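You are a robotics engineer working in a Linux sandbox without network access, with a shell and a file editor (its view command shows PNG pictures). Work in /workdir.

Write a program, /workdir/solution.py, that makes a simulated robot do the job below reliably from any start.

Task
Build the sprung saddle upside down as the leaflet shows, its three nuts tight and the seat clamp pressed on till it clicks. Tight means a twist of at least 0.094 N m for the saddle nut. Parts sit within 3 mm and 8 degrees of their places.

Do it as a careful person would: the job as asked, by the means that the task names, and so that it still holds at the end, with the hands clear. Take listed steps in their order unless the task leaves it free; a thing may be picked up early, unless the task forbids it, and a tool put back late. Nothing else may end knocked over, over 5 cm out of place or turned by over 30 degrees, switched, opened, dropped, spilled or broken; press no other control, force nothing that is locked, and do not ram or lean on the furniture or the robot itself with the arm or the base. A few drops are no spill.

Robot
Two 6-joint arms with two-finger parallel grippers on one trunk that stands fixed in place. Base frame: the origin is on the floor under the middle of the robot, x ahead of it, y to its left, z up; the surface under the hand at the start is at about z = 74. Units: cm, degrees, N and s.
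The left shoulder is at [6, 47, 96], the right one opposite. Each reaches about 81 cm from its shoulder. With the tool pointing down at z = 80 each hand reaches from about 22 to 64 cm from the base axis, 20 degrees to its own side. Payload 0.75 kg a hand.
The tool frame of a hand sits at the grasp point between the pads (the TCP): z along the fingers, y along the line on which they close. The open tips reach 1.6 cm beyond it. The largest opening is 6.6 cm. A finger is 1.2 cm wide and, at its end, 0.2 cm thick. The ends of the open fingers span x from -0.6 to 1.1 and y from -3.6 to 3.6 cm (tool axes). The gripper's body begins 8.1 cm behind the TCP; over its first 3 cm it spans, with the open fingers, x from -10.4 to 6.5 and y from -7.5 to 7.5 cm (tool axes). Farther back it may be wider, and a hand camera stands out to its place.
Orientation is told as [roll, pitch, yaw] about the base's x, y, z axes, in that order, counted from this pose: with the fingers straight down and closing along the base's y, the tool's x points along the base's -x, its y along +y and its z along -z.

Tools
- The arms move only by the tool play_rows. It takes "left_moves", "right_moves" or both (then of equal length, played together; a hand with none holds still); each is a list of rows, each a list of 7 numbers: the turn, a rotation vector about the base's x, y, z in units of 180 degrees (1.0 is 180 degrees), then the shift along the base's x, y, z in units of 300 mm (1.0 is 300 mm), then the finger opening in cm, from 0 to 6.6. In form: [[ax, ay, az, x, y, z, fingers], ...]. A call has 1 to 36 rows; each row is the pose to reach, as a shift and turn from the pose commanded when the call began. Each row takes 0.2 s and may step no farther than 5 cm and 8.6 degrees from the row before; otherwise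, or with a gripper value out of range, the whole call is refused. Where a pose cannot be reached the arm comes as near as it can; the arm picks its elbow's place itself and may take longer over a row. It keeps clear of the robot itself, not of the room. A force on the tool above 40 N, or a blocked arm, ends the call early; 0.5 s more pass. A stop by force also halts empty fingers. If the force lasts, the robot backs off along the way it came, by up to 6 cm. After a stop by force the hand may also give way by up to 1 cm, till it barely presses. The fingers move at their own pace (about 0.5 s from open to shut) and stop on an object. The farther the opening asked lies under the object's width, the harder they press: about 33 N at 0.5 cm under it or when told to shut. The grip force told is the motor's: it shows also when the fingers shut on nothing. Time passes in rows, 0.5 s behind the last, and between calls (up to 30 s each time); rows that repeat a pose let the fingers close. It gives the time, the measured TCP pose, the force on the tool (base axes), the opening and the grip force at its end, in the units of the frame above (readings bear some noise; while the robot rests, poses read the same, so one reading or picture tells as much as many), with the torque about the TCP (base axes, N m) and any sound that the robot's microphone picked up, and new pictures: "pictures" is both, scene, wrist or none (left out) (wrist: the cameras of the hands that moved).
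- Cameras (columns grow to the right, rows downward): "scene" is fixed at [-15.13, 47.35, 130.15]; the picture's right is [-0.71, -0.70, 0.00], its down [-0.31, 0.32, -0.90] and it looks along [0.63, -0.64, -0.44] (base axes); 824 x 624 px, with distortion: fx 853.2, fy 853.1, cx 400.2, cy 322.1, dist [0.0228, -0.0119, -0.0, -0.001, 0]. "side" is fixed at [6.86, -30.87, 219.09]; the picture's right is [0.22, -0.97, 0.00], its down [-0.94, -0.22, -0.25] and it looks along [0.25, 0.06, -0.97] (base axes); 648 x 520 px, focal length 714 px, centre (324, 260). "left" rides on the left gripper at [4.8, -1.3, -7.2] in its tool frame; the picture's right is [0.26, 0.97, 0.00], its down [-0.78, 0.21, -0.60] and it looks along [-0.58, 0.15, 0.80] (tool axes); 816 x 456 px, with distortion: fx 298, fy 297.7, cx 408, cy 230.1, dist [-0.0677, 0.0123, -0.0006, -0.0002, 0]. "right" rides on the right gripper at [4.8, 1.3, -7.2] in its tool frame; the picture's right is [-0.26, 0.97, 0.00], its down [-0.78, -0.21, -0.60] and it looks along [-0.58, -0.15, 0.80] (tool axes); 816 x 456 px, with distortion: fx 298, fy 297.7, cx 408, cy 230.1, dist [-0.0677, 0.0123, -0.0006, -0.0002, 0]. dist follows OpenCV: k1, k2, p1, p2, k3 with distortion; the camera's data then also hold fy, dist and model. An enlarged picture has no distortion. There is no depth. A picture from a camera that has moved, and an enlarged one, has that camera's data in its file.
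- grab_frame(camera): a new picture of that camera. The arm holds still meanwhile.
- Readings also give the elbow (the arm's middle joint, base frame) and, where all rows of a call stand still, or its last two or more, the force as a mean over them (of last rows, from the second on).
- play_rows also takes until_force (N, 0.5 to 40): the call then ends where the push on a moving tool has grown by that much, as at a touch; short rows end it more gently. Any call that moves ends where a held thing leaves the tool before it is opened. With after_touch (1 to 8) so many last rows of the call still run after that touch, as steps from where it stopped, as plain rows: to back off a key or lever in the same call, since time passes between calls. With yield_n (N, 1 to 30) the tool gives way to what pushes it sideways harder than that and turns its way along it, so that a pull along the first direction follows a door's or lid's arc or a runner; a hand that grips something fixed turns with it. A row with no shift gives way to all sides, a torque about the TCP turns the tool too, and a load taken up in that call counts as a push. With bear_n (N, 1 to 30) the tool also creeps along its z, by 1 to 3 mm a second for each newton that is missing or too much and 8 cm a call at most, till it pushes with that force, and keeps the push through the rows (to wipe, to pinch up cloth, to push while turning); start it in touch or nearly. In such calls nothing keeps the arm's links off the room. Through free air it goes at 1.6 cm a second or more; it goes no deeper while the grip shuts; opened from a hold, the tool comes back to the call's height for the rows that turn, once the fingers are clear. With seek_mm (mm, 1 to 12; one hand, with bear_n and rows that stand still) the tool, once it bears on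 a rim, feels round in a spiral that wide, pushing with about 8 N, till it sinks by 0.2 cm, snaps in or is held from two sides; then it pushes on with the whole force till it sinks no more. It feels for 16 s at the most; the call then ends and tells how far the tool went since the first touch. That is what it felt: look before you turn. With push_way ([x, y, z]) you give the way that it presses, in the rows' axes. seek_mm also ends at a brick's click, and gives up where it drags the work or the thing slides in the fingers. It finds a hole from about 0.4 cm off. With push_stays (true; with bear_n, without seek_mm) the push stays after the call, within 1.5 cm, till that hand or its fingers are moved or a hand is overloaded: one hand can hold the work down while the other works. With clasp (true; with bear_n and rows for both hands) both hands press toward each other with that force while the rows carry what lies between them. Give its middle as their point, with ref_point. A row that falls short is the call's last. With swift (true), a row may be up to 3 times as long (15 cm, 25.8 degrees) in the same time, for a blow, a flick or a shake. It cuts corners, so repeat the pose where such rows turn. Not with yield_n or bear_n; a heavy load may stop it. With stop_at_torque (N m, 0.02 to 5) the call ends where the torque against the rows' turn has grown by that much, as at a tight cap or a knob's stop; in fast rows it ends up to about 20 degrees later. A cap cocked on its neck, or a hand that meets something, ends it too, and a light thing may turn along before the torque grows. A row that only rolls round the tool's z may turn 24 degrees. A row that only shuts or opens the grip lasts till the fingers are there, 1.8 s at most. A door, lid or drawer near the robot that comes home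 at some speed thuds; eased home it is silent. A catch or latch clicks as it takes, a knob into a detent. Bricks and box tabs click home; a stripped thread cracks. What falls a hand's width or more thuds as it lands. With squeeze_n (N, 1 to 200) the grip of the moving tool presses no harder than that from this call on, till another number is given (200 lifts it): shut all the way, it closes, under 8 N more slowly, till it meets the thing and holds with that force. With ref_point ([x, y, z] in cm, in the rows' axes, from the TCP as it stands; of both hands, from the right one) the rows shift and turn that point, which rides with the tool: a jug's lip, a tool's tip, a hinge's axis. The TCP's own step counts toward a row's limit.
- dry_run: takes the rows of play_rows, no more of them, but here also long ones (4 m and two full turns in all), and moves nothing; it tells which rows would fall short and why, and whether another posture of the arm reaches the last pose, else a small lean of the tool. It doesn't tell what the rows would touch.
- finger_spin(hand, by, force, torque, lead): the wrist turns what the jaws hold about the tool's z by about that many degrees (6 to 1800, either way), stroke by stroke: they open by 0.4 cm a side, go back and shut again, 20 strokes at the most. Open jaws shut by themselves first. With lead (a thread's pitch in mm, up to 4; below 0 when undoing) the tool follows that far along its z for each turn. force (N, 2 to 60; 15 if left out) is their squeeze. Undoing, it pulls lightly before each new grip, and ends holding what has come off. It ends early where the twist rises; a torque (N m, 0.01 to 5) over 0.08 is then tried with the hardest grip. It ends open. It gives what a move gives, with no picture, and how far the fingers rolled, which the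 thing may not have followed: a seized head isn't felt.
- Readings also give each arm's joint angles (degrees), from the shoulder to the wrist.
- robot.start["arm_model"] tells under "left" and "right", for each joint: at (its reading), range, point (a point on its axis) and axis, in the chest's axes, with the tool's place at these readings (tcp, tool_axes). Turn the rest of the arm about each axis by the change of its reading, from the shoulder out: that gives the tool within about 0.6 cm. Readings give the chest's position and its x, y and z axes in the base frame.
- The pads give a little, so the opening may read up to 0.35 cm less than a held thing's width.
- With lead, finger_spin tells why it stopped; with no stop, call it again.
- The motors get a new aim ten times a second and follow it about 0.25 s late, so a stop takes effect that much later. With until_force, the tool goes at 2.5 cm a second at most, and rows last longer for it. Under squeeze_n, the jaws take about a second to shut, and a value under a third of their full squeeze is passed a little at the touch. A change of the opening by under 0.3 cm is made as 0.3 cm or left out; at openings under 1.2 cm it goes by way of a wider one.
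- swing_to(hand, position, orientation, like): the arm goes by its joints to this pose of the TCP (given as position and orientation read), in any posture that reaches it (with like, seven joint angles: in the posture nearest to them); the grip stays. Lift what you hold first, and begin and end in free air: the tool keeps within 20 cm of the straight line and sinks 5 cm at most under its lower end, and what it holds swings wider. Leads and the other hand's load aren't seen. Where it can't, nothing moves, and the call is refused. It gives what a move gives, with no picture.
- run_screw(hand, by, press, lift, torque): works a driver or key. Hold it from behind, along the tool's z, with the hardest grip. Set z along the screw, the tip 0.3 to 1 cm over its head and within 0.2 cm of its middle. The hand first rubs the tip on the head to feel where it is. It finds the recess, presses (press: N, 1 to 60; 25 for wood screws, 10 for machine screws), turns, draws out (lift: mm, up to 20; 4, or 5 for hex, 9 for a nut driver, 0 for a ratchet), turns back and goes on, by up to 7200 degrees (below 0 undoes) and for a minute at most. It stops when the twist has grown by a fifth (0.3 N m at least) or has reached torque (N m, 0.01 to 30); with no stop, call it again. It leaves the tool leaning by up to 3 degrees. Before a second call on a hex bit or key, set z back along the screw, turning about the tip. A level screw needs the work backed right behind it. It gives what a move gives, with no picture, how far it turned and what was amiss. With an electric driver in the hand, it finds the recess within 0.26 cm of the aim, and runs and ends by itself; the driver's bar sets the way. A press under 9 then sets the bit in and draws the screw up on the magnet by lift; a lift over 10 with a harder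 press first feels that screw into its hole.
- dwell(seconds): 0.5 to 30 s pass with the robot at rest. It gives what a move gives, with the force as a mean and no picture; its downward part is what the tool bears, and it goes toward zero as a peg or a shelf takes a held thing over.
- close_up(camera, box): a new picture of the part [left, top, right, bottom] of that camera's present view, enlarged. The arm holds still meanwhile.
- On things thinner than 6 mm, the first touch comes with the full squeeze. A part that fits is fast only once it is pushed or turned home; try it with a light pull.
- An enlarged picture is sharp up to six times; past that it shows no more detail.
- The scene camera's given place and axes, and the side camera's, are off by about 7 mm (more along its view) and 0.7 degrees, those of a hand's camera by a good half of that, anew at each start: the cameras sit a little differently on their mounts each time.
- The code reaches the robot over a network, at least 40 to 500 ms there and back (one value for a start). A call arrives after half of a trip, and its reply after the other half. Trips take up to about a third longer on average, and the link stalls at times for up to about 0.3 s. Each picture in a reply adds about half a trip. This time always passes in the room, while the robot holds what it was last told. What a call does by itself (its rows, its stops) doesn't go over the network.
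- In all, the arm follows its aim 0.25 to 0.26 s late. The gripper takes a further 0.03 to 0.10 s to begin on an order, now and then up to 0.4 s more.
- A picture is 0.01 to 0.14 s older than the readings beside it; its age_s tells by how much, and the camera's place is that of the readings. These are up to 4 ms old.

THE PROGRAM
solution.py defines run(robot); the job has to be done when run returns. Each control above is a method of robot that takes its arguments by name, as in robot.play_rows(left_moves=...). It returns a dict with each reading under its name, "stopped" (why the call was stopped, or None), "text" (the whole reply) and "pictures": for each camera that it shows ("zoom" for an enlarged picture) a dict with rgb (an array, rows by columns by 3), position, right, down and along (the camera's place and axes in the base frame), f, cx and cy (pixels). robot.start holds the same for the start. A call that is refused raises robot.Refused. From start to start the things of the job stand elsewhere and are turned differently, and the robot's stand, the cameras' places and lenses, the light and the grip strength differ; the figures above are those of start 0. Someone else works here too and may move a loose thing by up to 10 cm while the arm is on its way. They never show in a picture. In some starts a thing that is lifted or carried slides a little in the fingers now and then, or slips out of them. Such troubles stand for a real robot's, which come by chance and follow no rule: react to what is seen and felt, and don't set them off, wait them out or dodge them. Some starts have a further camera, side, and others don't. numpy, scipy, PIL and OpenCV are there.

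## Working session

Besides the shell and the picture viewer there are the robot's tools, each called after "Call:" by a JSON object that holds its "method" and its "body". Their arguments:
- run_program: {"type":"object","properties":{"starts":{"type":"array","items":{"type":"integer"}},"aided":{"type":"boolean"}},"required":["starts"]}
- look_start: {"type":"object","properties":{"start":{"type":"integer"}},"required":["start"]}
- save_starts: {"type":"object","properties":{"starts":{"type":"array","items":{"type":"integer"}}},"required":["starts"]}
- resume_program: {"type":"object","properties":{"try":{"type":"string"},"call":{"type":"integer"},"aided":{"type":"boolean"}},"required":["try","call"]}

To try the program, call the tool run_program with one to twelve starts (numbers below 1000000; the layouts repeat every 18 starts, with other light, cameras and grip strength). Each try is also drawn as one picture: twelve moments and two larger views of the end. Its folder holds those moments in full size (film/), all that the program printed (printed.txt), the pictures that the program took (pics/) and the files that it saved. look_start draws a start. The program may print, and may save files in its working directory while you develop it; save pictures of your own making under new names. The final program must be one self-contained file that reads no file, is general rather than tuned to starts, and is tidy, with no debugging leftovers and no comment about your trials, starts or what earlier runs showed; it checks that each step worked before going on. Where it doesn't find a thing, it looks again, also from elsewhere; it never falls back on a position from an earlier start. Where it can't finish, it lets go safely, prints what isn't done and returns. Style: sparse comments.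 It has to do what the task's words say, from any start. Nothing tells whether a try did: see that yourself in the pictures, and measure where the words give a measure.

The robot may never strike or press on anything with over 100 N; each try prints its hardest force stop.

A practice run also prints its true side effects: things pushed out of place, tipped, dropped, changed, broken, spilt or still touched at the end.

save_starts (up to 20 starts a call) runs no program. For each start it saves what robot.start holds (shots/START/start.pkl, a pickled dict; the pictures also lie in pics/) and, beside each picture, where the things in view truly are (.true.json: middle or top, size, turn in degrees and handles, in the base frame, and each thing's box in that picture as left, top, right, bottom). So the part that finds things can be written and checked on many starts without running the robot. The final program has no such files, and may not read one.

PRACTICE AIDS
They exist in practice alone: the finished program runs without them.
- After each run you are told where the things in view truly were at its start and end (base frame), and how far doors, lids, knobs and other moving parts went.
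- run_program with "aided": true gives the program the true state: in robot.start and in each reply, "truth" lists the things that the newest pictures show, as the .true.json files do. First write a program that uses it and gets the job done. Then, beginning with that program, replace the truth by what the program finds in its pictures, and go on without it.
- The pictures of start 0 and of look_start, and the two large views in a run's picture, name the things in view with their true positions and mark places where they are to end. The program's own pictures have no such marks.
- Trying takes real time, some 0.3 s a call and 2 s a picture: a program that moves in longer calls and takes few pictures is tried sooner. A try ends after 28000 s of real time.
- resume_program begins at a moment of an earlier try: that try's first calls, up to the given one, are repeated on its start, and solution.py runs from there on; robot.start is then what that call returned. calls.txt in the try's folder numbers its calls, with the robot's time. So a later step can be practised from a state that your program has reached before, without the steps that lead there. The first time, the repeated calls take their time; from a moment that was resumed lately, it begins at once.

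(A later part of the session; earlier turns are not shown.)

```bash
cd /workdir; cat src/d_view.py src/e_arm.py
```

```text
# ---------------------------------------------------------------- pictures

class View:
    """A picture with its camera's pose T and the things (shape, pose) that may hide others."""

    def __init__(self, picture):
        self.rgb = picture["rgb"]
        u, _, v = np.linalg.svd(np.column_stack([picture["right"], picture["down"], picture["along"]]))
        self.T = pose(picture["position"], u @ v)
        self.f = np.array([picture["f"], picture.get("fy", picture["f"])])
        self.centre = np.array([picture["cx"], picture["cy"]])
        self.dist = np.zeros(5) if picture.get("dist") is None else np.asarray(picture["dist"], float)
        self.size = np.array(self.rgb.shape[1::-1])
        self.tone = np.sqrt(cv2.GaussianBlur(self.rgb.astype(np.float32), (0, 0), 0.7) + 8) * 20
        self.fingers, self.screens = [], []

    @property
    def eye(self):
        return self.T[:3, 3]

    def lens(self, x):
        k1, k2, p1, p2 = self.dist[:4]
        a, b = x[..., 0], x[..., 1]
        r = np.minimum(a * a + b * b, 4.0)
        gain = 1 + r * (k1 + r * k2)
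        bent = np.stack([a * gain + 2 * p1 * a * b + p2 * (r + 2 * a * a),
                         b * gain + 2 * p2 * a * b + p1 * (r + 2 * b * b)], -1)
        return bent * self.f + self.centre

    def pixel(self, points):
        p = (points - self.eye) @ self.T[:3, :3]
        return self.lens(p[..., :2] / np.maximum(p[..., 2:], 1e-3))

    def ray(self, pixels):
        x = (pixels - self.centre) / self.f
        for _ in range(12):
            x = x + (pixels - self.lens(x)) / self.f
        return np.concatenate([x, np.ones_like(x[..., :1])], -1) @ self.T[:3, :3].T

    def at_height(self, pixels, z):
        ray = self.ray(np.asarray(pixels, float))
        return self.eye + ray * (z - self.eye[2]) / np.minimum(ray[..., 2:], -1e-3)

    def inside(self, pixels, margin=3):
        return ((pixels > margin) & (pixels < self.size - 1 - margin)).all(-1)

    def sees(self, points, grow=0.05):
        seen = self.inside(self.pixel(points))
        for shape, T in self.screens:
            back = inv(T)
            seen[seen] = ~shape.hides(carry(back, points[seen]), carry(back, self.eye), grow)
        return seen

    def box_round(self, point, size):
        """The part of the picture that shows about so many centimetres round the point."""
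        half = self.size / self.size[1] * np.clip(self.f[0] * size / norm(point - self.eye), self.size[1] / 6, self.size[1] - 2) / 2
        middle = np.clip(self.pixel(point), half, self.size - half)
        return [int(v) for v in (*(middle - half), *(middle + half))]

    def cover(self, things):
        """Mask of the pixels that the things take up."""
        mask = np.zeros(self.size[::-1], np.uint8)
        for shape, T in things:
            for hull in shape.hulls:
                points = carry(T, hull)
                points = np.vstack(np.linspace(points, points.mean(0), 8)) if len(hull) < 9 else points
                points = points[(points - self.eye) @ self.T[:3, 2] > 0.3]
                if len(points):
                    cv2.fillConvexPoly(mask, cv2.convexHull(self.pixel(points).clip(-3000, 3000).astype(np.int32)), 1)
        return cv2.dilate(mask, np.ones((3, 3))) > 0

    def slopes(self):
        """The strength of the edge at each pixel, and twice its direction."""
        gx, gy = (cv2.Sobel(self.tone, cv2.CV_32F, *order, scale=1 / 8) for order in ((1, 0), (0, 1)))
        a, b = (gx * gx - gy * gy).sum(2), 2 * (gx * gy).sum(2)
        return np.hypot(a, b) ** 0.5, np.arctan2(b, a)

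    def busy(self, points, known):
        """How much edge shows round each point, apart from that of known things, and how much picture."""
        free = (~self.cover(self.screens)).astype(np.float32)
        for pixel in self.pixel(self.outline(known, whole=True)[0]).clip(-99, 999).astype(int):
            cv2.circle(free, pixel.tolist(), 2, 0, -1)
        at = self.pixel(points)
        weight = self.inside(at) / norm(points - self.eye, axis=1) ** 4
        columns, rows = at.clip(0, self.size - 1).astype(int).T
        layers = clearness(self.slopes()[0] / 2) ** 2 * free, free
        return np.array([weight * cv2.GaussianBlur(layer, (0, 0), 5)[rows, columns] for layer in layers])

    def outline(self, things, whole=False):
        """The edge samples of things that face the camera and, unless whole, show: points, tangents, weights."""
        rows = []
        for shape, T in things:
            e = shape.edges(carry(inv(T), self.eye))
            rows.append(np.c_[carry(T, e[:, :3]), e[:, 3:6] @ T[:3, :3].T, e[:, 6]])
        rows = np.vstack(rows)
        rows = rows if whole else rows[self.sees(rows[:, :3])]
        for shape, T in things:
            back = inv(T)
            rows = rows[~shape.hides(carry(back, rows[:, :3]), carry(back, self.eye))]
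        return rows[:, :3], rows[:, 3:6], rows[:, 6]

    def normals(self, points, tangents):
        at = self.pixel(points)
        along = unit(self.pixel(points + 0.01 * tangents) - at)
        return at, np.stack([-along[..., 1], along[..., 0]], -1)

    def probe(self, at, normal, reach):
        """Offsets and strengths of the three clearest edges that cross each normal."""
        steps = np.arange(-reach - 2, reach + 3)
        along = normal[:, ::-1] * [1, -1]
        strips = []
        for side in (-1.2, 0, 1.2):
            grid = ((at + side * along)[:, None] + steps[:, None] * normal[:, None]).astype(np.float32)
            strips.append(cv2.remap(self.tone, grid[..., 0], grid[..., 1], cv2.INTER_LINEAR,
                                    borderMode=cv2.BORDER_REPLICATE))
        mean = sum(strips) / 3
        slope = norm(mean[:, 2:] - mean[:, :-2], axis=2) / 2
        skew = norm(strips[2] - strips[0], axis=2)[:, 2:-2] / 2.4
        before, mid, after = slope[:, :-2], slope[:, 1:-1], slope[:, 2:]
        strength = np.where((mid > before) & (mid >= after), np.maximum(mid - 1.5 * skew, 0), 0)
        offset = steps[2:-2] + np.clip(0.5 * (before - after) / np.minimum(before - 2 * mid + after, -1e-6), -0.5, 0.5)
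        best = np.argsort(-strength, axis=1)[:, :3]
        return np.take_along_axis(offset, best, 1), np.take_along_axis(strength, best, 1)


def clearness(strength):
    return strength ** 2 / (strength ** 2 + 6.0 ** 2)


class Fit:
    """Moves things together until their edges lie on those of the pictures.

    sights are pairs of a view and things, prior is the information on the twist about the pivot,
    and reaches are the search widths in pixels.
    """

    def __init__(self, sights, pivot, prior, reaches=(12, 6, 3, 3), start=None):
        self.twist = np.zeros(6) if start is None else np.array(start, float)
        self.pivot, self.prior, self.score, self.count = pivot, prior, 0.0, 0
        self.info = np.zeros((6, 6))
        for reach in reaches:
            rows = [self.measure(view, things, reach) for view, things in sights]
            J, offset, strength, weight = (np.concatenate(a) for a in zip(*rows))
            self.count = len(J)
            if self.count < 8:
                self.score = 0.0
                return
            step = np.zeros(6)
            for width in np.geomspace(reach * 0.6, max(reach * 0.2, 0.6), 5):
                miss = offset - (J @ step)[:, None]
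                vote = clearness(strength) / (1 + (miss / width) ** 2) ** 2
                pick = vote.argmax(1)[:, None]
                target, w = (np.take_along_axis(a, pick, 1)[:, 0] for a in (offset, vote))
                w = w * weight / (4 * width ** 2)
                self.info = (J.T * w) @ J
                step = np.linalg.solve(self.info + prior, (J.T * w) @ target - prior @ self.twist)
            self.twist = twist_between(np.eye(4), nudged(self.move, step, pivot + self.twist[3:]), pivot)
            miss = offset - (J @ step)[:, None]
            self.score = np.average((clearness(strength) * np.exp(-(miss / 1.5) ** 2)).max(1), weights=weight)

    @property
    def move(self):
        return nudged(np.eye(4), self.twist, self.pivot)

    @property
    def learned(self):
        return self.prior - self.prior @ np.linalg.solve(self.prior + self.info, self.prior)

    def measure(self, view, things, reach):
        move = self.move
        points, tangents, weight = view.outline([(shape, move @ T) for shape, T in things])
        if not len(points):
            return np.zeros((0, 6)), np.zeros((0, 3)), np.zeros((0, 3)), weight
        at, normal = view.normals(points, tangents)
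        pull = np.stack([((view.pixel(points + 0.01 * axis) - at) * normal).sum(1) / 0.01 for axis in (X, Y, Z)], 1)
        J = np.c_[np.cross(points - self.pivot - self.twist[3:], pull), pull]
        return (J, *view.probe(at, normal, reach), weight)


def score_of(entry):
    return entry[0]


def best(fits):
    return max(fits, key=lambda fit: fit.score)


class Scan:
    """The picture's edges sorted by direction, for trying an outline at many places."""

    def __init__(self, view, slop):
        self.view = view
        (strength, double), covered = view.slopes(), view.cover(view.screens)
        clear = clearness(strength) * ~covered
        layers = np.array([cv2.dilate(clear * np.maximum(np.cos(double - k * np.pi / 4), 0) ** 2, round_brush(slop))
                           for k in range(8)], np.float32)
        layers = np.array([cv2.GaussianBlur(layer, (0, 0), slop / 2) for layer in layers - 0.7 * layers.mean(0)])
        self.layers = np.pad((layers - 0.1) * ~covered, ((0, 0), (1, 1), (1, 1))).astype(np.float16)

    def scores(self, things, shifts, samples=60, whole=True):
        """How well the things' outline matches after each of the shifts; what cannot be seen counts as 0."""
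        points, tangents, weight = self.view.outline(things, whole)
        if not len(points):
            return np.zeros(len(shifts))
        pick = np.searchsorted(np.cumsum(weight), (np.arange(samples) + 0.5) / samples * weight.sum())
        _, normal = self.view.normals(points[pick], tangents[pick])
        layer = np.round(np.arctan2(normal[:, 1], normal[:, 0]) * 8 / np.pi).astype(int) % 8
        at = (self.view.pixel(points[pick] + shifts[:, None]) + 1.5).clip(0, self.view.size + 1).astype(int)
        return self.layers[layer, at[..., 1], at[..., 0]].mean(1, dtype=np.float32)


def round_brush(r):
    return cv2.getStructuringElement(cv2.MORPH_ELLIPSE, (2 * r + 1,) * 2)


# ---------------------------------------------------------------- arms

UPPER, FORE, HAND, BEND = 30.58, 30.0, 19.98, 78.77 * DEG
LOW, HIGH = np.radians([[-175, -104, 14, -175, -105, -175], [175, 70, 178, 175, 126, 175]])
GIVE = np.radians([0, 0.17, 0.1, 0.4, 0.3, 0])  # per N m
TOOL_AXES = np.array([[0, 0, 1.0], [0, 1, 0], [-1, 0, 0]])


def about(k, a):
    R = np.zeros(np.shape(a) + (3, 3))
    i, j = (k + 1) % 3, (k + 2) % 3
    R[..., k, k] = 1
    R[..., i, i] = R[..., j, j] = np.cos(a)
    R[..., j, i], R[..., i, j] = np.sin(a), -np.sin(a)
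    return R


def links(q):
    q = np.moveaxis(q, -1, 0)
    upper, fore = (about(2, q[0]) @ about(1, a) for a in (q[1] - BEND, q[1] + q[2] - np.pi / 2))
    return upper, fore, fore @ about(0, q[3]) @ about(1, q[4]) @ about(0, q[5])


def forward(q):
    upper, fore, wrist = links(q)
    T = np.tile(np.eye(4), q.shape[:-1] + (1, 1))
    T[..., :3, :3] = wrist @ TOOL_AXES
    T[..., :3, 3] = UPPER * upper[..., 0] + FORE * fore[..., 0] + HAND * wrist[..., 0]
    return T


def inverse(T):
    """Joint angles for tool poses in the shoulder's frame; the arm is straight where they are too far."""
    x, y, z = np.moveaxis(T[..., :3, 3] - HAND * T[..., :3, 2], -1, 0)
    heading, rise, d = np.arctan2(y, x), np.arctan2(z, np.hypot(x, y)), np.sqrt(x * x + y * y + z * z)
    upper = rise + np.arccos(np.clip((UPPER ** 2 + d * d - FORE ** 2) / (2 * UPPER * d), -1, 1))
    fore = rise - np.arccos(np.clip((FORE ** 2 + d * d - UPPER ** 2) / (2 * FORE * d), -1, 1))
    M = about(1, fore) @ about(2, -heading) @ T[..., :3, :3] @ TOOL_AXES.T
    return np.stack([heading, BEND - upper, np.pi / 2 - fore - BEND + upper, np.arctan2(M[..., 1, 0], -M[..., 2, 0]),
                     np.arccos(np.clip(M[..., 0, 0], -1, 1)), np.arctan2(M[..., 0, 1], M[..., 0, 2])], -1)


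def sag_and_friction(q):
    """How far the joints hang below their aim, and how far they trail it."""
    upper, fore, wrist = links(q)
    pitch = about(2, q[0])[:, 1]
    axes = np.array([Z, pitch, pitch, fore[:, 0], fore @ about(0, q[3])[:, 1], Z])
    moments = 0.84 * wrist[:, 0] + np.outer([0, 1, 1, 0, 0, 0], 4.15 * fore[:, 0]) + np.outer([0, 1, 0, 0, 0, 0], 6.74 * upper[:, 0])
    load = (np.cross(moments, -Z) * axes).sum(1)
    return load * GIVE, (abs(load) * [0, 0.075, 0.06, 0, 0, 0] + [0.16, 0.65, 0.2, 0.14, 0.22, 0.21]) * DEG


class Arm:
    """One arm, with a model of where its hand truly is. Pictures of the board keep that model right."""

    SLACK = np.radians([0.03, 0.04, 0.05, 0.1, 0.1, 0.1]) ** 2

    def __init__(self, robot, side):
        self.robot, self.side, self.sign = robot, side, 1 if side == "left" else -1
        start, s = robot.start, self.sign
        self.shoulder = pose(start["chest position"], np.transpose(start["chest axes"])) @ pose((6, 47 * s, -0.02))
        self.drawn_mount = pose((4.83, -1.28 * s, -7.23), turn(turn_vector(np.column_stack(
            [(0.256 * s, 0.9667, 0), (-0.7756, 0.2056 * s, -0.5968), (-0.577, 0.1527 * s, 0.8024)]))))
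        self.mount, self.base, self.flange = self.drawn_mount, self.shoulder, np.eye(4)
        self.offset, self.slack = np.zeros(6), np.zeros(6)
        spread = np.r_[np.radians([0.8, 0.8, 0.8, 3.5, 3.5, 3.5]), np.sqrt(self.SLACK),
                       np.radians([0.4, 0.4, 1]), [1, 1, 0.6], np.radians([0.4] * 3), [0.15] * 3]
        self.doubt = np.diag(spread ** 2)
        self.trim = np.zeros((2, 6))
        self.held, self.grip, self.asked, self.aim, self.aim_known = None, None, WIDE, None, False
        self.read(start)

    # -- where the hand is

    def hand(self, q=None, change=np.zeros(24)):
        joints = (self.q if q is None else q) + self.offset + self.slack + change[:6] + change[6:12]
        base, flange = (nudged(np.eye(4), twist, 0 * Z) for twist in (change[12:18], change[18:]))
        return self.base @ base @ forward(joints) @ self.flange @ flange

    def joints(self, T):
        return inverse(inv(self.base) @ T @ inv(self.flange)) - self.offset - self.slack

    def read(self, reply):
        told = {key[len(self.side) + 1:]: value for key, value in reply.items() if key.startswith(self.side + "_")}
        q = np.radians(told["joint angles"])[[0, 1, 3, 4, 5, 6]] * np.where([1, 0, 0, 1, 0, 1], -self.sign, 1)
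        T = pose(told["position"], Rotation.from_euler("xyz", told["orientation"], degrees=True).as_matrix() @ DOWN)
        J = rates(lambda d: self.shoulder @ forward(q + d), 6, T[:3, 3])
        weight = stiffness(1, 0.13)
        miss = twist_between(self.shoulder @ forward(q), T, T[:3, 3])
        self.q = q + np.linalg.solve(J.T @ weight @ J + np.eye(6) / DEG ** 2, J.T @ weight @ miss)
        self.opening, self.reply = told["opening"], reply

    def view(self, box=None):
        """A new picture, placed by the model."""
        if box is None:
            view = View(self.robot.grab_frame(camera=self.side)["pictures"][self.side])
        else:
            view = View(self.robot.close_up(camera=self.side, box=box)["pictures"]["zoom"])
        self.q = inverse(inv(self.shoulder) @ view.T @ inv(self.drawn_mount))
        self.place(view)
        return view

    def place(self, view):
        hand = self.hand()
        view.T, view.fingers = hand @ self.mount, fingers(self.opening, hand)
        view.screens = view.fingers
        if self.held:
            self.held.T = hand @ self.grip

    def has(self, kind):
        return -0.5 < self.opening - kind.width < 0.3

    def twist(self):
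        """The twist with which the hand turns something clockwise."""
        return -forward(self.q)[:3, 2] @ self.reply[self.side + "_wrist_torque"]

    def sensitivity(self, pivot):
        """How the model's errors show as a twist about the pivot, and how well that twist is known."""
        H = rates(lambda change: self.hand(change=change), 24, pivot)
        return H, np.linalg.inv(H @ self.doubt @ H.T + np.linalg.inv(stiffness(0.04, 0.01)))

    def correct(self, fit, own=np.eye(4)):
        """Takes over a fit of things that show elsewhere than expected, apart from a move of their own."""
        H, prior = self.sensitivity(fit.pivot)
        gain, hand = self.doubt @ H.T, own @ inv(fit.move) @ self.hand()
        self.doubt = self.doubt - gain @ fit.learned @ gain.T
        for _ in range(3):
            change = gain @ prior @ twist_between(self.hand(), hand, fit.pivot)
            self.offset, self.slack = self.offset + change[:6], self.slack + change[6:12]
            self.base = self.base @ nudged(np.eye(4), change[12:18], 0 * Z)
            self.flange = self.flange @ nudged(np.eye(4), change[18:], 0 * Z)

    def loosen(self, degrees, cm):
        """Allows for the board standing that far from where it was taken to be."""
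        self.doubt = self.doubt + np.diag(np.r_[np.zeros(14), degrees * DEG, cm, cm, np.zeros(7)] ** 2)

    def forget(self, travel):
        keep = np.ones(24)
        keep[6:12] = np.exp(-travel / (30 * DEG))
        self.slack = self.slack * keep[6]
        self.doubt = self.doubt * np.outer(keep, keep)
        self.doubt[6:12, 6:12] += np.diag(self.SLACK) * (1 - keep[6] ** 2)

    def find_mount(self):
        """Finds the camera's true seat on the hand from the edges of the fingers."""
        sights = []
        for opening in (1.5, WIDE):
            self.set_fingers(opening)
            view = self.view()
            view.T, view.screens = self.drawn_mount, []
            view.tone = np.log(cv2.GaussianBlur(view.rgb.astype(np.float32), (0, 0), 0.7) + 12) * 90
            sights.append((view, fingers(self.opening)))
        starts = np.c_[np.zeros((7, 3)), 0.35 * np.vstack([0 * Z, np.eye(3), -np.eye(3)])]
        fit = best(Fit(sights, self.drawn_mount[:3, 3], stiffness(0.4, 0.3), (24, 14, 8, 5, 3, 3), start) for start in starts)
        self.mount = inv(fit.move) @ self.drawn_mount
        return fit.score

    # -- moving

    def lead(self, q, way):
        """The aim under which the joints come to q when they run that way (0: at rest)."""
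        sag, friction = sag_and_friction(q)
        return q - sag + way * friction + self.trim[0] * (1 - way) / 2 + self.trim[1] * (1 + way) / 2

    def rebase(self):
        """Makes the commanded pose a known one. Needs a little room round the hand."""
        self.aim, self.aim_known = self.lead(self.q, 0), True
        T, like = self.shoulder @ forward(self.aim), self.reply[self.side + "_joint angles"]
        angles = Rotation.from_matrix(T[:3, :3] @ DOWN).as_euler("xyz", degrees=True)
        self.read(self.robot.swing_to(hand=self.side, position=T[:3, 3].tolist(), orientation=angles.tolist(), like=like))

    def rows(self, aims):
        origin, *poses = self.shoulder @ forward(np.vstack([self.aim, *aims]))
        rows = [[*turn_vector(T[:3, :3] @ origin[:3, :3].T) / np.pi, *(T - origin)[:3, 3] / 30, self.asked] for T in poses]
        return {self.side + "_moves": np.array(rows).tolist()}

    def clears_robot(self, hand):
        aims = [*np.linspace(self.aim, self.joints(shifted(hand, 8 * Z)), 5)[1:], self.joints(hand)]
        text = self.robot.dry_run(**self.rows(aims))["text"]
        return not ("robot's body" in text and f"{len(aims)} (" in text)

    def play(self, aims, opening=None, **options):
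        self.asked = self.asked if opening is None else opening
        for first in range(0, len(aims), 36):
            part, before = aims[first:first + 36], self.q
            self.read(self.robot.play_rows(**self.rows(part), **options))
            self.aim = part[-1]
            self.forget(norm((self.q - before) * [1, 1, 1, 1, 1, 0.3]))
            if self.reply["stopped"]:
                self.aim, self.aim_known = self.lead(self.q, 0), False
                raise Stopped(f"the {self.side} arm {self.reply['stopped']}")

    def follow(self, path, speed=17.0, learn=True, opening=None):
        """Runs along a path of joint angles, leading each joint by its friction, and comes to rest."""
        path = np.vstack([self.q, path])
        path = np.vstack([np.linspace(a, b, 4, endpoint=False) for a, b in itertools.pairwise(path)] + [path[-1]])
        poses = forward(path)
        effort = [max(norm((b - a)[:3, 3]) / (speed / 5), norm((b - a)[:3, :3]) / 2 ** 0.5 / (min(speed, 7) * DEG))
                  for a, b in itertools.pairwise(poses)]
        done = np.r_[0, np.cumsum(effort)]
        at = np.linspace(0, done[-1], int(done[-1]) + 2)
        path = np.stack([np.interp(at, done, column) for column in path.T], 1)
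        steps = np.diff(path, axis=0)
        ways = np.where(abs(steps) * len(steps) > 0.04 * DEG, np.sign(steps), 0)
        aims = [self.lead(path[0], 0.8 * ways[0])] + [self.lead(q, way) for q, way in zip(path[1:], ways)]
        aims = np.where(ways.any(0), aims + [aims[-1], self.lead(path[-1], 0)], self.aim)
        self.play(paced([self.aim, *aims]), opening)
        if not self.aim_known:
            self.rebase()
        elif learn:
            miss = np.clip(path[-1] - self.q, -0.5 * DEG, 0.5 * DEG)
            self.trim = np.clip(self.trim + 0.2 * miss * [ways[-1] < 0, ways[-1] > 0], -0.45 * DEG, 0.45 * DEG)

    def line_to(self, T, steps):
        start = self.hand()
        twist = twist_between(start, T, start[:3, 3])
        path = self.joints(np.array([nudged(start, u * twist, start[:3, 3]) for u in np.linspace(0, 1, steps + 1)[1:]]))
        path = np.unwrap(np.vstack([self.q, path]), axis=0)[1:]
        if (path < LOW + 2 * DEG).any() or (path > HIGH - 2 * DEG).any():
            raise Trouble(f"the {self.side} arm cannot reach")
        return path

    def glide(self, T, speed=4.0, **options):
        """Moves the hand along a straight line."""
        self.follow(self.line_to(T, 6), speed, **options)

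    def bent(self, path, point, by):
        """The path with the light wrist joints bent so that a point of the hand passes by so much to the side."""
        path = path.copy()
        for q, shift in zip(path, by):
            J = rates(lambda d: self.hand(q + np.r_[0 * Z, d, 0]), 2, carry(self.hand(q), point))[3:5]
            q[3:5] += np.linalg.solve(J.T @ J + np.eye(2), J.T @ shift[:2])
        return path

    def wriggle(self, T, point, radius):
        """Goes slowly to a pose while the wrist circles, so that a hole finds its stud."""
        u = np.linspace(0, 1, 25)[1:, None]
        circles = radius * np.clip(np.minimum(u, 1 - u) * 6, 0, 1) * np.c_[np.cos(7 * np.pi * u), np.sin(7 * np.pi * u)]
        self.follow(self.bent(self.line_to(T, len(u)), point, circles), 5 * radius, learn=False)

    def screw(self, degrees, centre, rest=0, **options):
        """Rolls the hand round a place between the fingers."""
        path = self.q + np.outer(np.linspace(0, degrees * DEG, int(degrees / 7.5) + 2), np.eye(6)[5])
        point = carry(inv(self.hand()), centre)
        path = self.bent(path, point, centre - carry(self.hand(path), [point])[:, 0])
        steps = np.diff(path, axis=0)
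        aims = [self.lead(q, way) for q, way in zip(path[1:], np.sign(steps) * (abs(steps) > 0.01 * DEG))]
        self.play(paced([self.aim] + aims + aims[-1:] * rest), **options)

    def trim_wrist(self, points, targets):
        """Brings points of the hand over their targets with the light wrist joints alone."""
        now = carry(self.hand(), points)
        J = np.vstack([rates(lambda d: self.hand(self.q + np.r_[0 * Z, d]), 3, point)[3:5] for point in now])
        step = np.linalg.solve(J.T @ J + 9 * np.eye(3), J.T @ (targets - now)[:, :2].ravel())
        self.follow(self.q + np.r_[0 * Z, step], 4)

    def set_fingers(self, opening, **options):
        self.play([self.aim] * 2, opening, **options)

    def roll(self, degrees, step=23, rest=0):
        end = self.aim + np.r_[np.zeros(5), degrees * DEG]
        self.play([*np.linspace(self.aim, end, int(abs(degrees) / step) + 2)[1:]] + [end] * rest)

    def press(self, newtons):
        """Pushes straight down: each joint is aimed as far ahead as it gives under that force."""
        lever = rates(lambda d: forward(self.q + d), 6, forward(self.q)[:3, 3])[5] / 100
        aim = self.lead(self.q, -np.sign(lever) * (abs(lever) > 0.03)) - GIVE * lever * newtons
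        self.play([*np.linspace(self.aim, aim, 5)[1:], aim, aim])


def paced(aims):
    """The aims after the first, with more between those that lie too far apart for one row."""
    rows = []
    for a, b in itertools.pairwise(aims):
        change = forward(b) - forward(a)
        n = int(max(norm(change[:3, 3]) / 4.7, norm(change[:3, :3]) / 2 ** 0.5 / (8.2 * DEG))) + 1
        rows += list(np.linspace(a, b, n + 1)[1:])
    return rows
```

```bash
cd /workdir; cat src/f_site.py src/g_plan.py
```

```text
# ---------------------------------------------------------------- the work place

class Part:
    def __init__(self, kind, T):
        self.kind, self.T, self.fitted, self.misses = kind, T, False, 0

    @property
    def thing(self):
        return self.kind.shape, self.T

    @property
    def place(self):
        return carry(self.T, self.kind.middle)

    @property
    def skin(self):
        return carry(self.T, self.kind.shape.skin(0.6))


class Relief:
    """Height of everything over the table, widened by several margins."""

    CELL, CORNER, SIZE = 0.2, np.array([-60, -85]), np.array([600, 850])

    def __init__(self, things):
        self.maps = {0: np.full(self.SIZE, TABLE, np.float32)}
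        for hull in sorted((carry(T, hull) for shape, T in things for hull in shape.hulls), key=lambda h: h[:, 2].max()):
            cv2.fillConvexPoly(self.maps[0], cv2.convexHull(self.cells(hull)[:, ::-1].copy()), float(hull[:, 2].max()))

    def cells(self, points):
        return ((points[..., :2] - self.CORNER) / self.CELL + 0.5).clip(0, self.SIZE - 1).astype(np.int32)

    def height(self, points, margin=0):
        if margin not in self.maps:
            self.maps[margin] = cv2.dilate(self.maps[0], round_brush(round(margin / self.CELL)))
        cells = self.cells(points)
        return self.maps[margin][cells[..., 0], cells[..., 1]]

    def room(self, points, margin):
        """The least height of a set of points over what is near them."""
        return (points[..., 2] - self.height(points, margin)).min(-1)

    def admits(self, part):
        skin = part.skin
        return np.mean(skin[:, 2] < self.height(skin) - 0.5) < 0.2


def on_peg(points):
    return (norm(points[..., None, :2] - np.array(NUT_PEGS + WASHER_PEGS)[:, :2], axis=-1) < 0.6).any(-1)


def floor_under(points):
    x, y = points[..., 0], points[..., 1]
    pan = abs(y - 1) < np.interp(x, (-12, -5, -1, 4, 8, 11), (1, 2.3, 4.2, 8, 9, 6), left=-1, right=-1)
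    return np.select([pan, on_peg(points), (abs(x) < 15) & (abs(y) < 32.5)], [PLATE, NUT_PEGS[0][2], BOARD_TOP], TABLE)


def at_rest(part, degrees=6, cm=0.3):
    """The pose of rest on a level floor that the part is that close to, or else its own."""
    T = part.T
    for rest in part.kind.rests if part.kind is not FRAME else ():
        heading = T[:2, 2 if rest else 0]
        guess = pose(T[:3, 3]) @ spin(Z, np.arctan2(heading[1], heading[0]) / DEG) @ spin(Y, rest)
        off = min(angle(guess[:3, 2], side * T[:3, 2]) for side in (1, -1))
        guess = part.kind.laid(guess, floor_under(part.place))
        if off < degrees and abs(guess[2, 3] - T[2, 3]) < cm:
            return guess
    return T


def best_places(scans, shape, postures, shifts, samples):
    """For each posture, the score and the pose where the shape matches the pictures best."""
    found = []
    for T in postures:
        scores = sum(scan.scores([(shape, T)], shifts, samples) for scan in scans) / len(scans) ** 0.5
        found.append((scores.max(), shifted(T, shifts[scores.argmax()])))
    return sorted(found, key=lambda entry: -entry[0])


class Chart:
    """A plan of the places where the pictures show edges that nothing known accounts for."""

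    CELL = 0.4

    def __init__(self, views, known, low, high, in_pan):
        xs, ys = (np.arange(a, b, self.CELL) for a, b in zip(low, high))
        self.spots, self.scans = grid(xs, ys, [0]), {view: Scan(view, 3) for view in views}
        self.spots[:, 2] = floor_under(self.spots)
        edges, free = sum(view.busy(self.spots + 0.6 * Z, known) for view in views)
        self.busy = (edges / (free + 1e-8)).reshape(len(xs), len(ys))
        self.wanted = (self.spots[:, 2] == PLATE) == in_pan
        self.tiles = np.floor(self.spots[:, :2] / 4.8) @ [100, 1]

    def views_of(self, place):
        around = place + grid((-1.5, 0, 1.5), (-1.5, 0, 1.5), [0.5])
        worth = {view: view.sees(around).mean() / norm(view.eye - place) ** 2 for view in self.scans}
        ranked = sorted(worth, key=lambda view: -worth[view])
        return [view for view in ranked[:4] if worth[view] >= 0.3 * worth[ranked[0]]]

    def filling(self, shape, T):
        """For each spot, how busy the plan is under the shape when it is shifted there."""
        cells = np.round(carry(T, shape.skin(0.3))[:, :2] / self.CELL).astype(int)
        foot = np.zeros(2 * abs(cells).max(0) + 1)
        foot[tuple((cells + abs(cells).max(0)).T)] = 1
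        return self.wanted * cv2.filter2D(np.minimum(self.busy / 0.14, 1), -1, foot / foot.sum()).ravel()

    def under(self, part):
        return Relief([part.thing]).height(self.spots, 0.4).reshape(self.busy.shape) > TABLE

    def busy_under(self, part):
        under = self.under(part)
        return self.busy[under].sum() / max(under.sum(), 1)

    def likely(self, kind):
        """Parts of the kind where they would match the pictures, the best first."""
        postures = list(kind.postures(min(50 / kind.radius, 20), kind.rests + kind.leans))
        fillings, found, near = np.array([self.filling(kind.shape, T) for T in postures]), [], {}
        for T, fitting in zip(postures, fillings > max(0.3, (0.5 if kind.flat else 0.75) * fillings.max())):
            for tile in np.unique(self.tiles[fitting]):
                spots = self.spots[fitting & (self.tiles == tile)]
                middle = spots.mean(0)
                if tile not in near:
                    near[tile] = [self.scans[view] for view in self.views_of(middle)]
                found += best_places(near[tile], kind.shape, [shifted(T, middle)], spots - middle, 40)
        return [Part(kind, T) for _, T in sorted(found, key=lambda entry: -entry[0])]


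class Site:
    """What is known about the board, the saddle, the leaflet and the parts."""

    def __init__(self):
        self.saddle, self.robot, self.leaflet = np.eye(4), None, None
        self.parts, self.mistaken, self.last_lost = [], [], None

    @property
    def nest(self):
        return [(BOARD, np.eye(4)), (SADDLE, self.saddle)]

    def things(self, without=()):
        return [part.thing for part in self.parts if part not in without]

    def loose(self, kind):
        return [part for part in self.parts if part.kind is kind and not part.fitted]

    def missing(self, kind):
        return kind.count - sum(part.kind is kind for part in self.parts)

    def lose(self, part):
        self.parts.remove(part)
        self.mistaken.append((part.kind, part.place))
        self.last_lost = part.place

    def relief(self, *without, unseen=False):
        """With unseen, it allows for parts that have not been found."""
        if self.robot is None:
            return Relief([])
        leaflet = (ANY_LEAFLET, np.eye(4)) if self.leaflet is None else (LEAFLET, self.leaflet)
        return Relief(self.nest + [(ROBOT, self.robot), leaflet] + [(ANY_PART, np.eye(4))] * unseen + self.things(without))

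    def look(self, arm, part=None, margin=0):
        """A picture, and an enlarged one round a part. They correct the arm's model and the saddle's place."""
        views = [arm.view()]
        self.register(arm, views[0])
        if part:
            views.append(arm.view(views[0].box_round(part.place, 2 * part.kind.radius + margin)))
        self.track_saddle(arm, views)
        return views

    def fit_board(self, arm, view):
        arm.place(view)
        view.screens = view.fingers + self.things() + self.nest[1:]
        pivot = carry(view.T, 20 * Z)
        prior = arm.sensitivity(pivot)[1]
        spread = (np.sqrt(np.diag(np.linalg.inv(prior))) * view.f[0] / [1, 1, 1, 20, 20, 20]).max()
        reaches = np.geomspace(np.clip(4 * spread, 6, 16), 3, 4).round().astype(int)
        return Fit([(view, self.nest[:1])], pivot, prior, reaches)

    def register(self, arm, view):
        fit, before = self.fit_board(arm, view), (arm.base, arm.doubt)
        if fit.score < 0.45 and fit.count > 80:
            steps = np.linspace(-2.4, 2.4, 33)
            shifts = grid(steps, steps, [0])
            scores = Scan(view, 3).scores(self.nest[:1], shifts, 200, whole=False) - 0.03 * norm(shifts, axis=1)
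            arm.base = shifted(arm.base, -shifts[scores.argmax()])
            arm.loosen(1.5, 1.5)
            wide = self.fit_board(arm, view)
            if wide.score > max(fit.score + 0.15, 0.5):
                fit = wide
            else:
                arm.base, arm.doubt = before
        if fit.score > 0.33 and fit.count > 30:
            arm.correct(fit)
        arm.place(view)
        return fit

    def track_saddle(self, arm, views):
        """The saddle has some play in its nest."""
        for view in views:
            view.screens = view.fingers + self.things()
        sights, pivot = [(view, self.nest[1:]) for view in views], carry(self.saddle, PLATE * Z)
        spread = np.linalg.inv(arm.sensitivity(pivot)[1])
        play = np.diag([0, 0, 0.5 * DEG, 0.1, 0.1, 0]) ** 2
        fit = Fit(sights, pivot, np.linalg.inv(spread + play), (8, 5, 3, 3))
        if fit.score < 0.42 and fit.count > 120:
            steps = np.arange(-1.4, 1.5, 0.15)
            found = best_places([Scan(views[0], 3)], SADDLE, [spin(Z, yaw) for yaw in range(-7, 8)], grid(steps, steps, [0]), 200)
            wide = Fit(sights, pivot, np.linalg.inv(spread + 64 * play), (10, 6, 4, 3), twist_between(self.saddle, found[0][1], pivot))
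            fit, play = (wide, 64 * play) if wide.score > fit.score + 0.08 else (fit, play)
        if fit.score > 0.33 and fit.count > 60:
            own = nudged(np.eye(4), play @ fit.prior @ fit.twist, pivot)
            arm.correct(fit, own)
            self.saddle = own @ self.saddle
            for part in self.parts:
                part.T = own @ part.T if part.fitted else part.T
        for view in views:
            arm.place(view)
        return fit

    def find_board(self, arm, view):
        """Searches the arm's picture for the saddle, and counts the arm's place from the board from then on."""
        middle = view.at_height(view.centre, TABLE) * [1, 1, 0]
        found = best_places([Scan(view, 4)], SADDLE, [pose(middle) @ spin(Z, yaw) for yaw in range(-32, 33, 4)],
                            grid(np.arange(-22, 22, 0.6), np.arange(-30, 30, 0.6), [0]), 120)
        base, doubt, fits = arm.base, arm.doubt, []
        arm.loosen(8, 8)
        for _, T in found[:4]:
            arm.base = inv(T) @ base
            arm.place(view)
            pivot = carry(view.T, 20 * Z)
            fits.append((Fit([(view, self.nest)], pivot, arm.sensitivity(pivot)[1], (20, 16, 12, 8, 6, 4, 3, 3)), arm.base))
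        fit, arm.base = max(fits, key=lambda entry: entry[0].score)
        if fit.score < 0.45 or fit.count < 300:
            arm.base, arm.doubt = base, doubt
            return False
        arm.correct(fit)
        arm.place(view)
        self.robot = arm.base @ inv(arm.shoulder)
        return True

    def refit(self, part, views, turn_sd, shift_sd, reaches=(12, 7, 4, 3), axes=np.eye(3)):
        """Moves a part that is about where it is believed to be onto its edges, and tells how well it matches."""
        for view in views:
            view.screens = view.fingers + self.things([part]) + self.nest[1:]
        fit = Fit([(view, [part.thing]) for view in views], part.place, stiffness(turn_sd, shift_sd, axes), reaches)
        part.T = fit.move @ part.T
        return fit.score * min(fit.count / 25, 1)

    def find_leaflet(self, views):
        for view in views:
            view.screens = view.fingers + self.nest[1:]
        scans, found = [Scan(view, 5) for view in views], []
        for y in (-15, 0, 15):
            postures = [pose((30, y, 0)) @ spin(Z, yaw) for yaw in range(-24, 25, 4)]
            found += best_places(scans, LEAFLET, postures, grid(np.arange(-8, 12, 0.8), np.arange(-8, 8, 0.8), [0]), 100)[:3]
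        prior = stiffness((0.1, 0.1, 3), (1, 1, 0.05))
        fit, T = max(((Fit([(view, [(LEAFLET, T)]) for view in views], carry(T, 80 * Z), prior), T) for _, T in found),
                     key=lambda entry: entry[0].score)
        if fit.score > 0.4:
            self.leaflet = fit.move @ T

    def find_parts(self, views, low, high):
        """Searches the pictures between two corners for the missing parts: first round the saddle, then in it.

        It takes on those that show clearly and tells the doubtful ones, the best first.
        """
        scored = []
        for in_pan in (False, True)[:1 + (self.last_lost is not None)]:
            if not any(map(self.missing, KINDS)):
                break
            for view in views:
                view.screens = view.fingers + self.things() + self.nest[1:] * (not in_pan)
                view.screens += [] if self.leaflet is None else [(LEAFLET, self.leaflet)]
            chart = Chart(views, self.nest, low, high, in_pan)
            for kind in KINDS:
                while had := self.missing(kind):
                    scored = sorted(scored + self.measure_likely(chart, kind), key=score_of, reverse=True)
                    for score, part in scored:
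                        if score > 0.7 and self.accepts(part):
                            self.parts.append(part)
                            chart.busy[chart.under(part)] = 0
                    if had == self.missing(kind):
                        break
        return [part for _, part in scored]

    def measure_likely(self, chart, kind):
        tried, scored = [], []
        for part in filter(self.relief().admits, chart.likely(kind)):
            if sum(norm(part.place - place) < kind.radius for place in tried) < 2 + 2 * (kind.sides <= 2):
                tried.append(part.place)
                near = chart.views_of(part.place)
                self.refit(part, near, 8, 0.5, (8, 6, 4))
                score = self.refit(part, near, 5, 0.2, (4, 3)) + 0.3 * chart.busy_under(part)
                part.T = at_rest(part, 40 if on_peg(part.place) else 10)
                doubt = sum(kind is k and norm(part.place - place) < 1 for k, place in self.mistaken)
                doubt += floor_under(part.place) == PLATE
                scored += [(score - 0.08 * doubt, part)] * bool(score > 0.4)
            if len(tried) > 6 + 3 * self.missing(kind):
                break
        return scored

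    def accepts(self, part):
        alone = all(norm(part.place - other.place) > 1 for other in self.parts)
        return self.missing(part.kind) and alone and self.relief().admits(part)


# ---------------------------------------------------------------- planning

def hand_room(relief, hands, opening, margin):
    """Room under the fingers and under the gripper's body at each of the hand poses."""
    tips = np.vstack([carry(T, shape.skin(0.5)) for shape, T in fingers(opening)])
    return relief.room(carry(hands, tips[tips[:, 2] > -5.1]), margin), relief.room(carry(hands, BODY.skin(2.0)), margin + 1)


def posture_cost(arm, hands):
    q = arm.joints(hands) / DEG
    bend = np.maximum(q[..., 2] - 11.2, 1)
    cost = (40 / bend) ** 2 + (q[..., 3] / 50) ** 2 + (q[..., 5] / 170) ** 4 + (np.maximum(40 - q[..., 4], 0) / 12) ** 2
    return np.where((q > LOW / DEG + 6).all(-1) & (q < HIGH / DEG - 6).all(-1), cost, np.inf)


def hand_costs(arm, relief, hands, opening, rise, leeway=0.0):
    """How awkward it is to work at each hand pose, coming down to it from so far above."""
    cost = posture_cost(arm, hands) + 0.3 * posture_cost(arm, shifted(hands, rise * Z)) + 40 * hands[..., 2, 1] ** 2
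    usable = (cost < 14) & (hands[..., 2, 2] < -0.5)
    cost[~usable] = np.inf
    if usable.any():
        tips, body = hand_room(relief, hands[usable], opening, 0.2)
        near = np.minimum(*hand_room(relief, hands[usable], opening, 0.6))
        cost[usable] += np.where((tips > 0.05 - leeway) & (body > 0.4 - leeway), 2.0 * (near < 0) + 3.0 * (tips < 0.05) + np.maximum(2 - body, 0), np.inf)
    return cost


def route(arm, relief, goal, opening):
    """A way by the joints to the goal, lifted and drawn in just enough to clear everything."""
    ends = np.array([arm.q, goal])
    lifts = np.radians([[0, -up, pull, 0, -pull / 2, 0] for up in (0, 3, 6, 10, 15, 22, 32) for pull in (0, 16)])
    lifts[:, 1] -= lifts[:, 2] * 0.65
    options = sorted(itertools.product(lifts, lifts), key=lambda pair: norm(pair[0]) + norm(pair[1]))
    choice = (np.inf, None)
    for a, b in options:
        effort = norm(a) + norm(b)
        if effort > choice[0]:
            break
        stops = np.array([ends[0], ends[0] + a, ends[1] + b, ends[1]])
        if (stops[1:3] < LOW).any() or (stops[1:3] > HIGH).any():
            continue
        path = np.vstack([np.linspace(p, q, 2 + int(norm((q - p) * [55, 55, 40, 20, 20, 11]) / 1.5))
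                          for p, q in itertools.pairwise(stops)])
        hands = arm.hand(path)
        room = np.minimum(*hand_room(relief, hands, opening, 1.0))
        if arm.held:
            room = np.minimum(room, relief.room(carry(hands @ arm.grip, arm.held.kind.shape.skin(1.0)), 1.0))
        away = np.minimum(*(norm(hands[:, :3, 3] - hands[k, :3, 3], axis=1) for k in (0, -1)))
        wanted = np.minimum(1.8, min(room[0], room[-1]) - 0.3 + 0.7 * away)
        cost = effort + 2 * np.maximum(wanted - room, 0).max()
        if cost < choice[0]:
            choice = (cost, stops[1:])
    if choice[0] > 4:
        raise Trouble(f"no free way for the {arm.side} arm")
    return choice[1]


def outlooks(arm, relief, spots, height):
    """Hand poses that have the camera at that height, and how well it sees each of the spots from them."""
    turns = np.array([spin(Z, yaw) @ spin(Y, lean) @ pose(R=DOWN) for yaw in range(0, 360, 30) for lean in (15, 35)])
    eye = arm.mount[:3, 3]
    hands = np.vstack([shifted(turns, place) for place in grid(range(-22, 15, 9), range(-45, 46, 9), [height])])
    hands[:, :3, 3] -= hands[:, :3, :3] @ eye
    hands = hands[posture_cost(arm, hands) < 6]
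    hands = hands[np.minimum(*hand_room(relief, hands, WIDE, 2.0)) > 2.5]
    points = carry(np.linalg.inv(hands), spots)
    x, y, z = np.moveaxis(carry(inv(arm.mount), points), -1, 0)
    seen = (abs(x) < 1.15 * z) & (abs(y) < 0.68 * z)
    for shape, T in fingers(WIDE):
        seen[seen] = ~shape.hides(carry(inv(T), points[seen]), carry(inv(T), eye), 0.3)
    steepness = (height - spots[:, 2]) / norm(points - eye, axis=-1)
    return hands, seen * np.clip((steepness - 0.6) / 0.25, 0, 1)


class Stand:
    """A pose for a part, with the cost of working there for each arm, grip and way round."""

    def __init__(self, arms, relief, kind, T, turns, rise=3.5, lean_sd=30):
        self.T, self.turns, self.rise = T, turns, rise
        self.hands = T @ turns @ kind.grips[:, None]
        self.costs = np.array([hand_costs(arm, relief, self.hands, kind.gap, rise, 0.1 * kind.flat) for arm in arms])
        self.costs += (np.arccos(-self.hands[..., 2, 2].clip(-1, 1)) / (lean_sd * DEG)) ** 2


def relay_stands(arms, relief, kind):
    """Free, level places where a part can be put down to be taken anew."""
    spots = grid(np.arange(-12, 13, 2), np.arange(-26, 29, 2), [BOARD_TOP])
    spots = spots[relief.height(spots, min(kind.radius + 1.2, 6)) < BOARD_TOP + 0.05]
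    chosen = []
    for weights in ((1, 1), (1, 0.1), (0.1, 1)) * 2:
        far = sum(w * np.maximum(norm((spots - arm.base[:3, 3])[:, :2], axis=1) - 45, 0) ** 2 for w, arm in zip(weights, arms))
        far = far + 150 * (relief.height(spots, kind.radius + 3.0) > BOARD_TOP + 1.6) + 0.01 * (spots[:, 1] - 10) ** 2
        chosen += [k for k in np.argsort(far) if all(norm(spots[k] - spots[j]) > 5 for j in chosen)][:1]
    parts = [Part(kind, shifted(T, spots[k])) for k in chosen for T in kind.postures(30, kind.rests[:2])]
    return [Stand(arms, relief, kind, part.T, kind.turns) for part in parts if relief.room(part.skin, 0.6) > -0.1]


def first_leg(sources, goal, relays, toll):
    """The cost of the cheapest chain of moves, its source, arm and grip, and the stand that it first leads to."""
    stands = [goal] + relays
    costs = np.array([stand.costs.min(-1) for stand in stands])
    to_go = np.r_[0, np.full(len(relays), np.inf)]
    for _ in range(3):
        onward = (costs + to_go[:, None, None]).min(0)
        to_go[1:] = (costs[1:] + onward).min((1, 2)) + toll
    total = np.array([source.costs.min(-1) + costs + to_go[:, None, None] for source in sources])
    source, k, arm, grip = np.unravel_index(total.argmin(), total.shape)
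    return total.min(), source, arm, grip, stands[k]


def spanner_pose(arm, place):
    """The least lean, and the way to lean, with which the arm can roll its fingers round a nut at that place."""
    away = place - arm.base[:3, 3]
    for lean in (0, 4, 9, 14, 19, 24, 30, 36):
        frame = spin(Z, np.arctan2(away[1], away[0]) / DEG) @ spin(Y, -lean) @ pose(R=DOWN)
        if arm.joints(pose(place) @ frame @ pose(-TIP * Z))[2] > 40 * DEG:
            return lean, frame
    return np.inf, None
```

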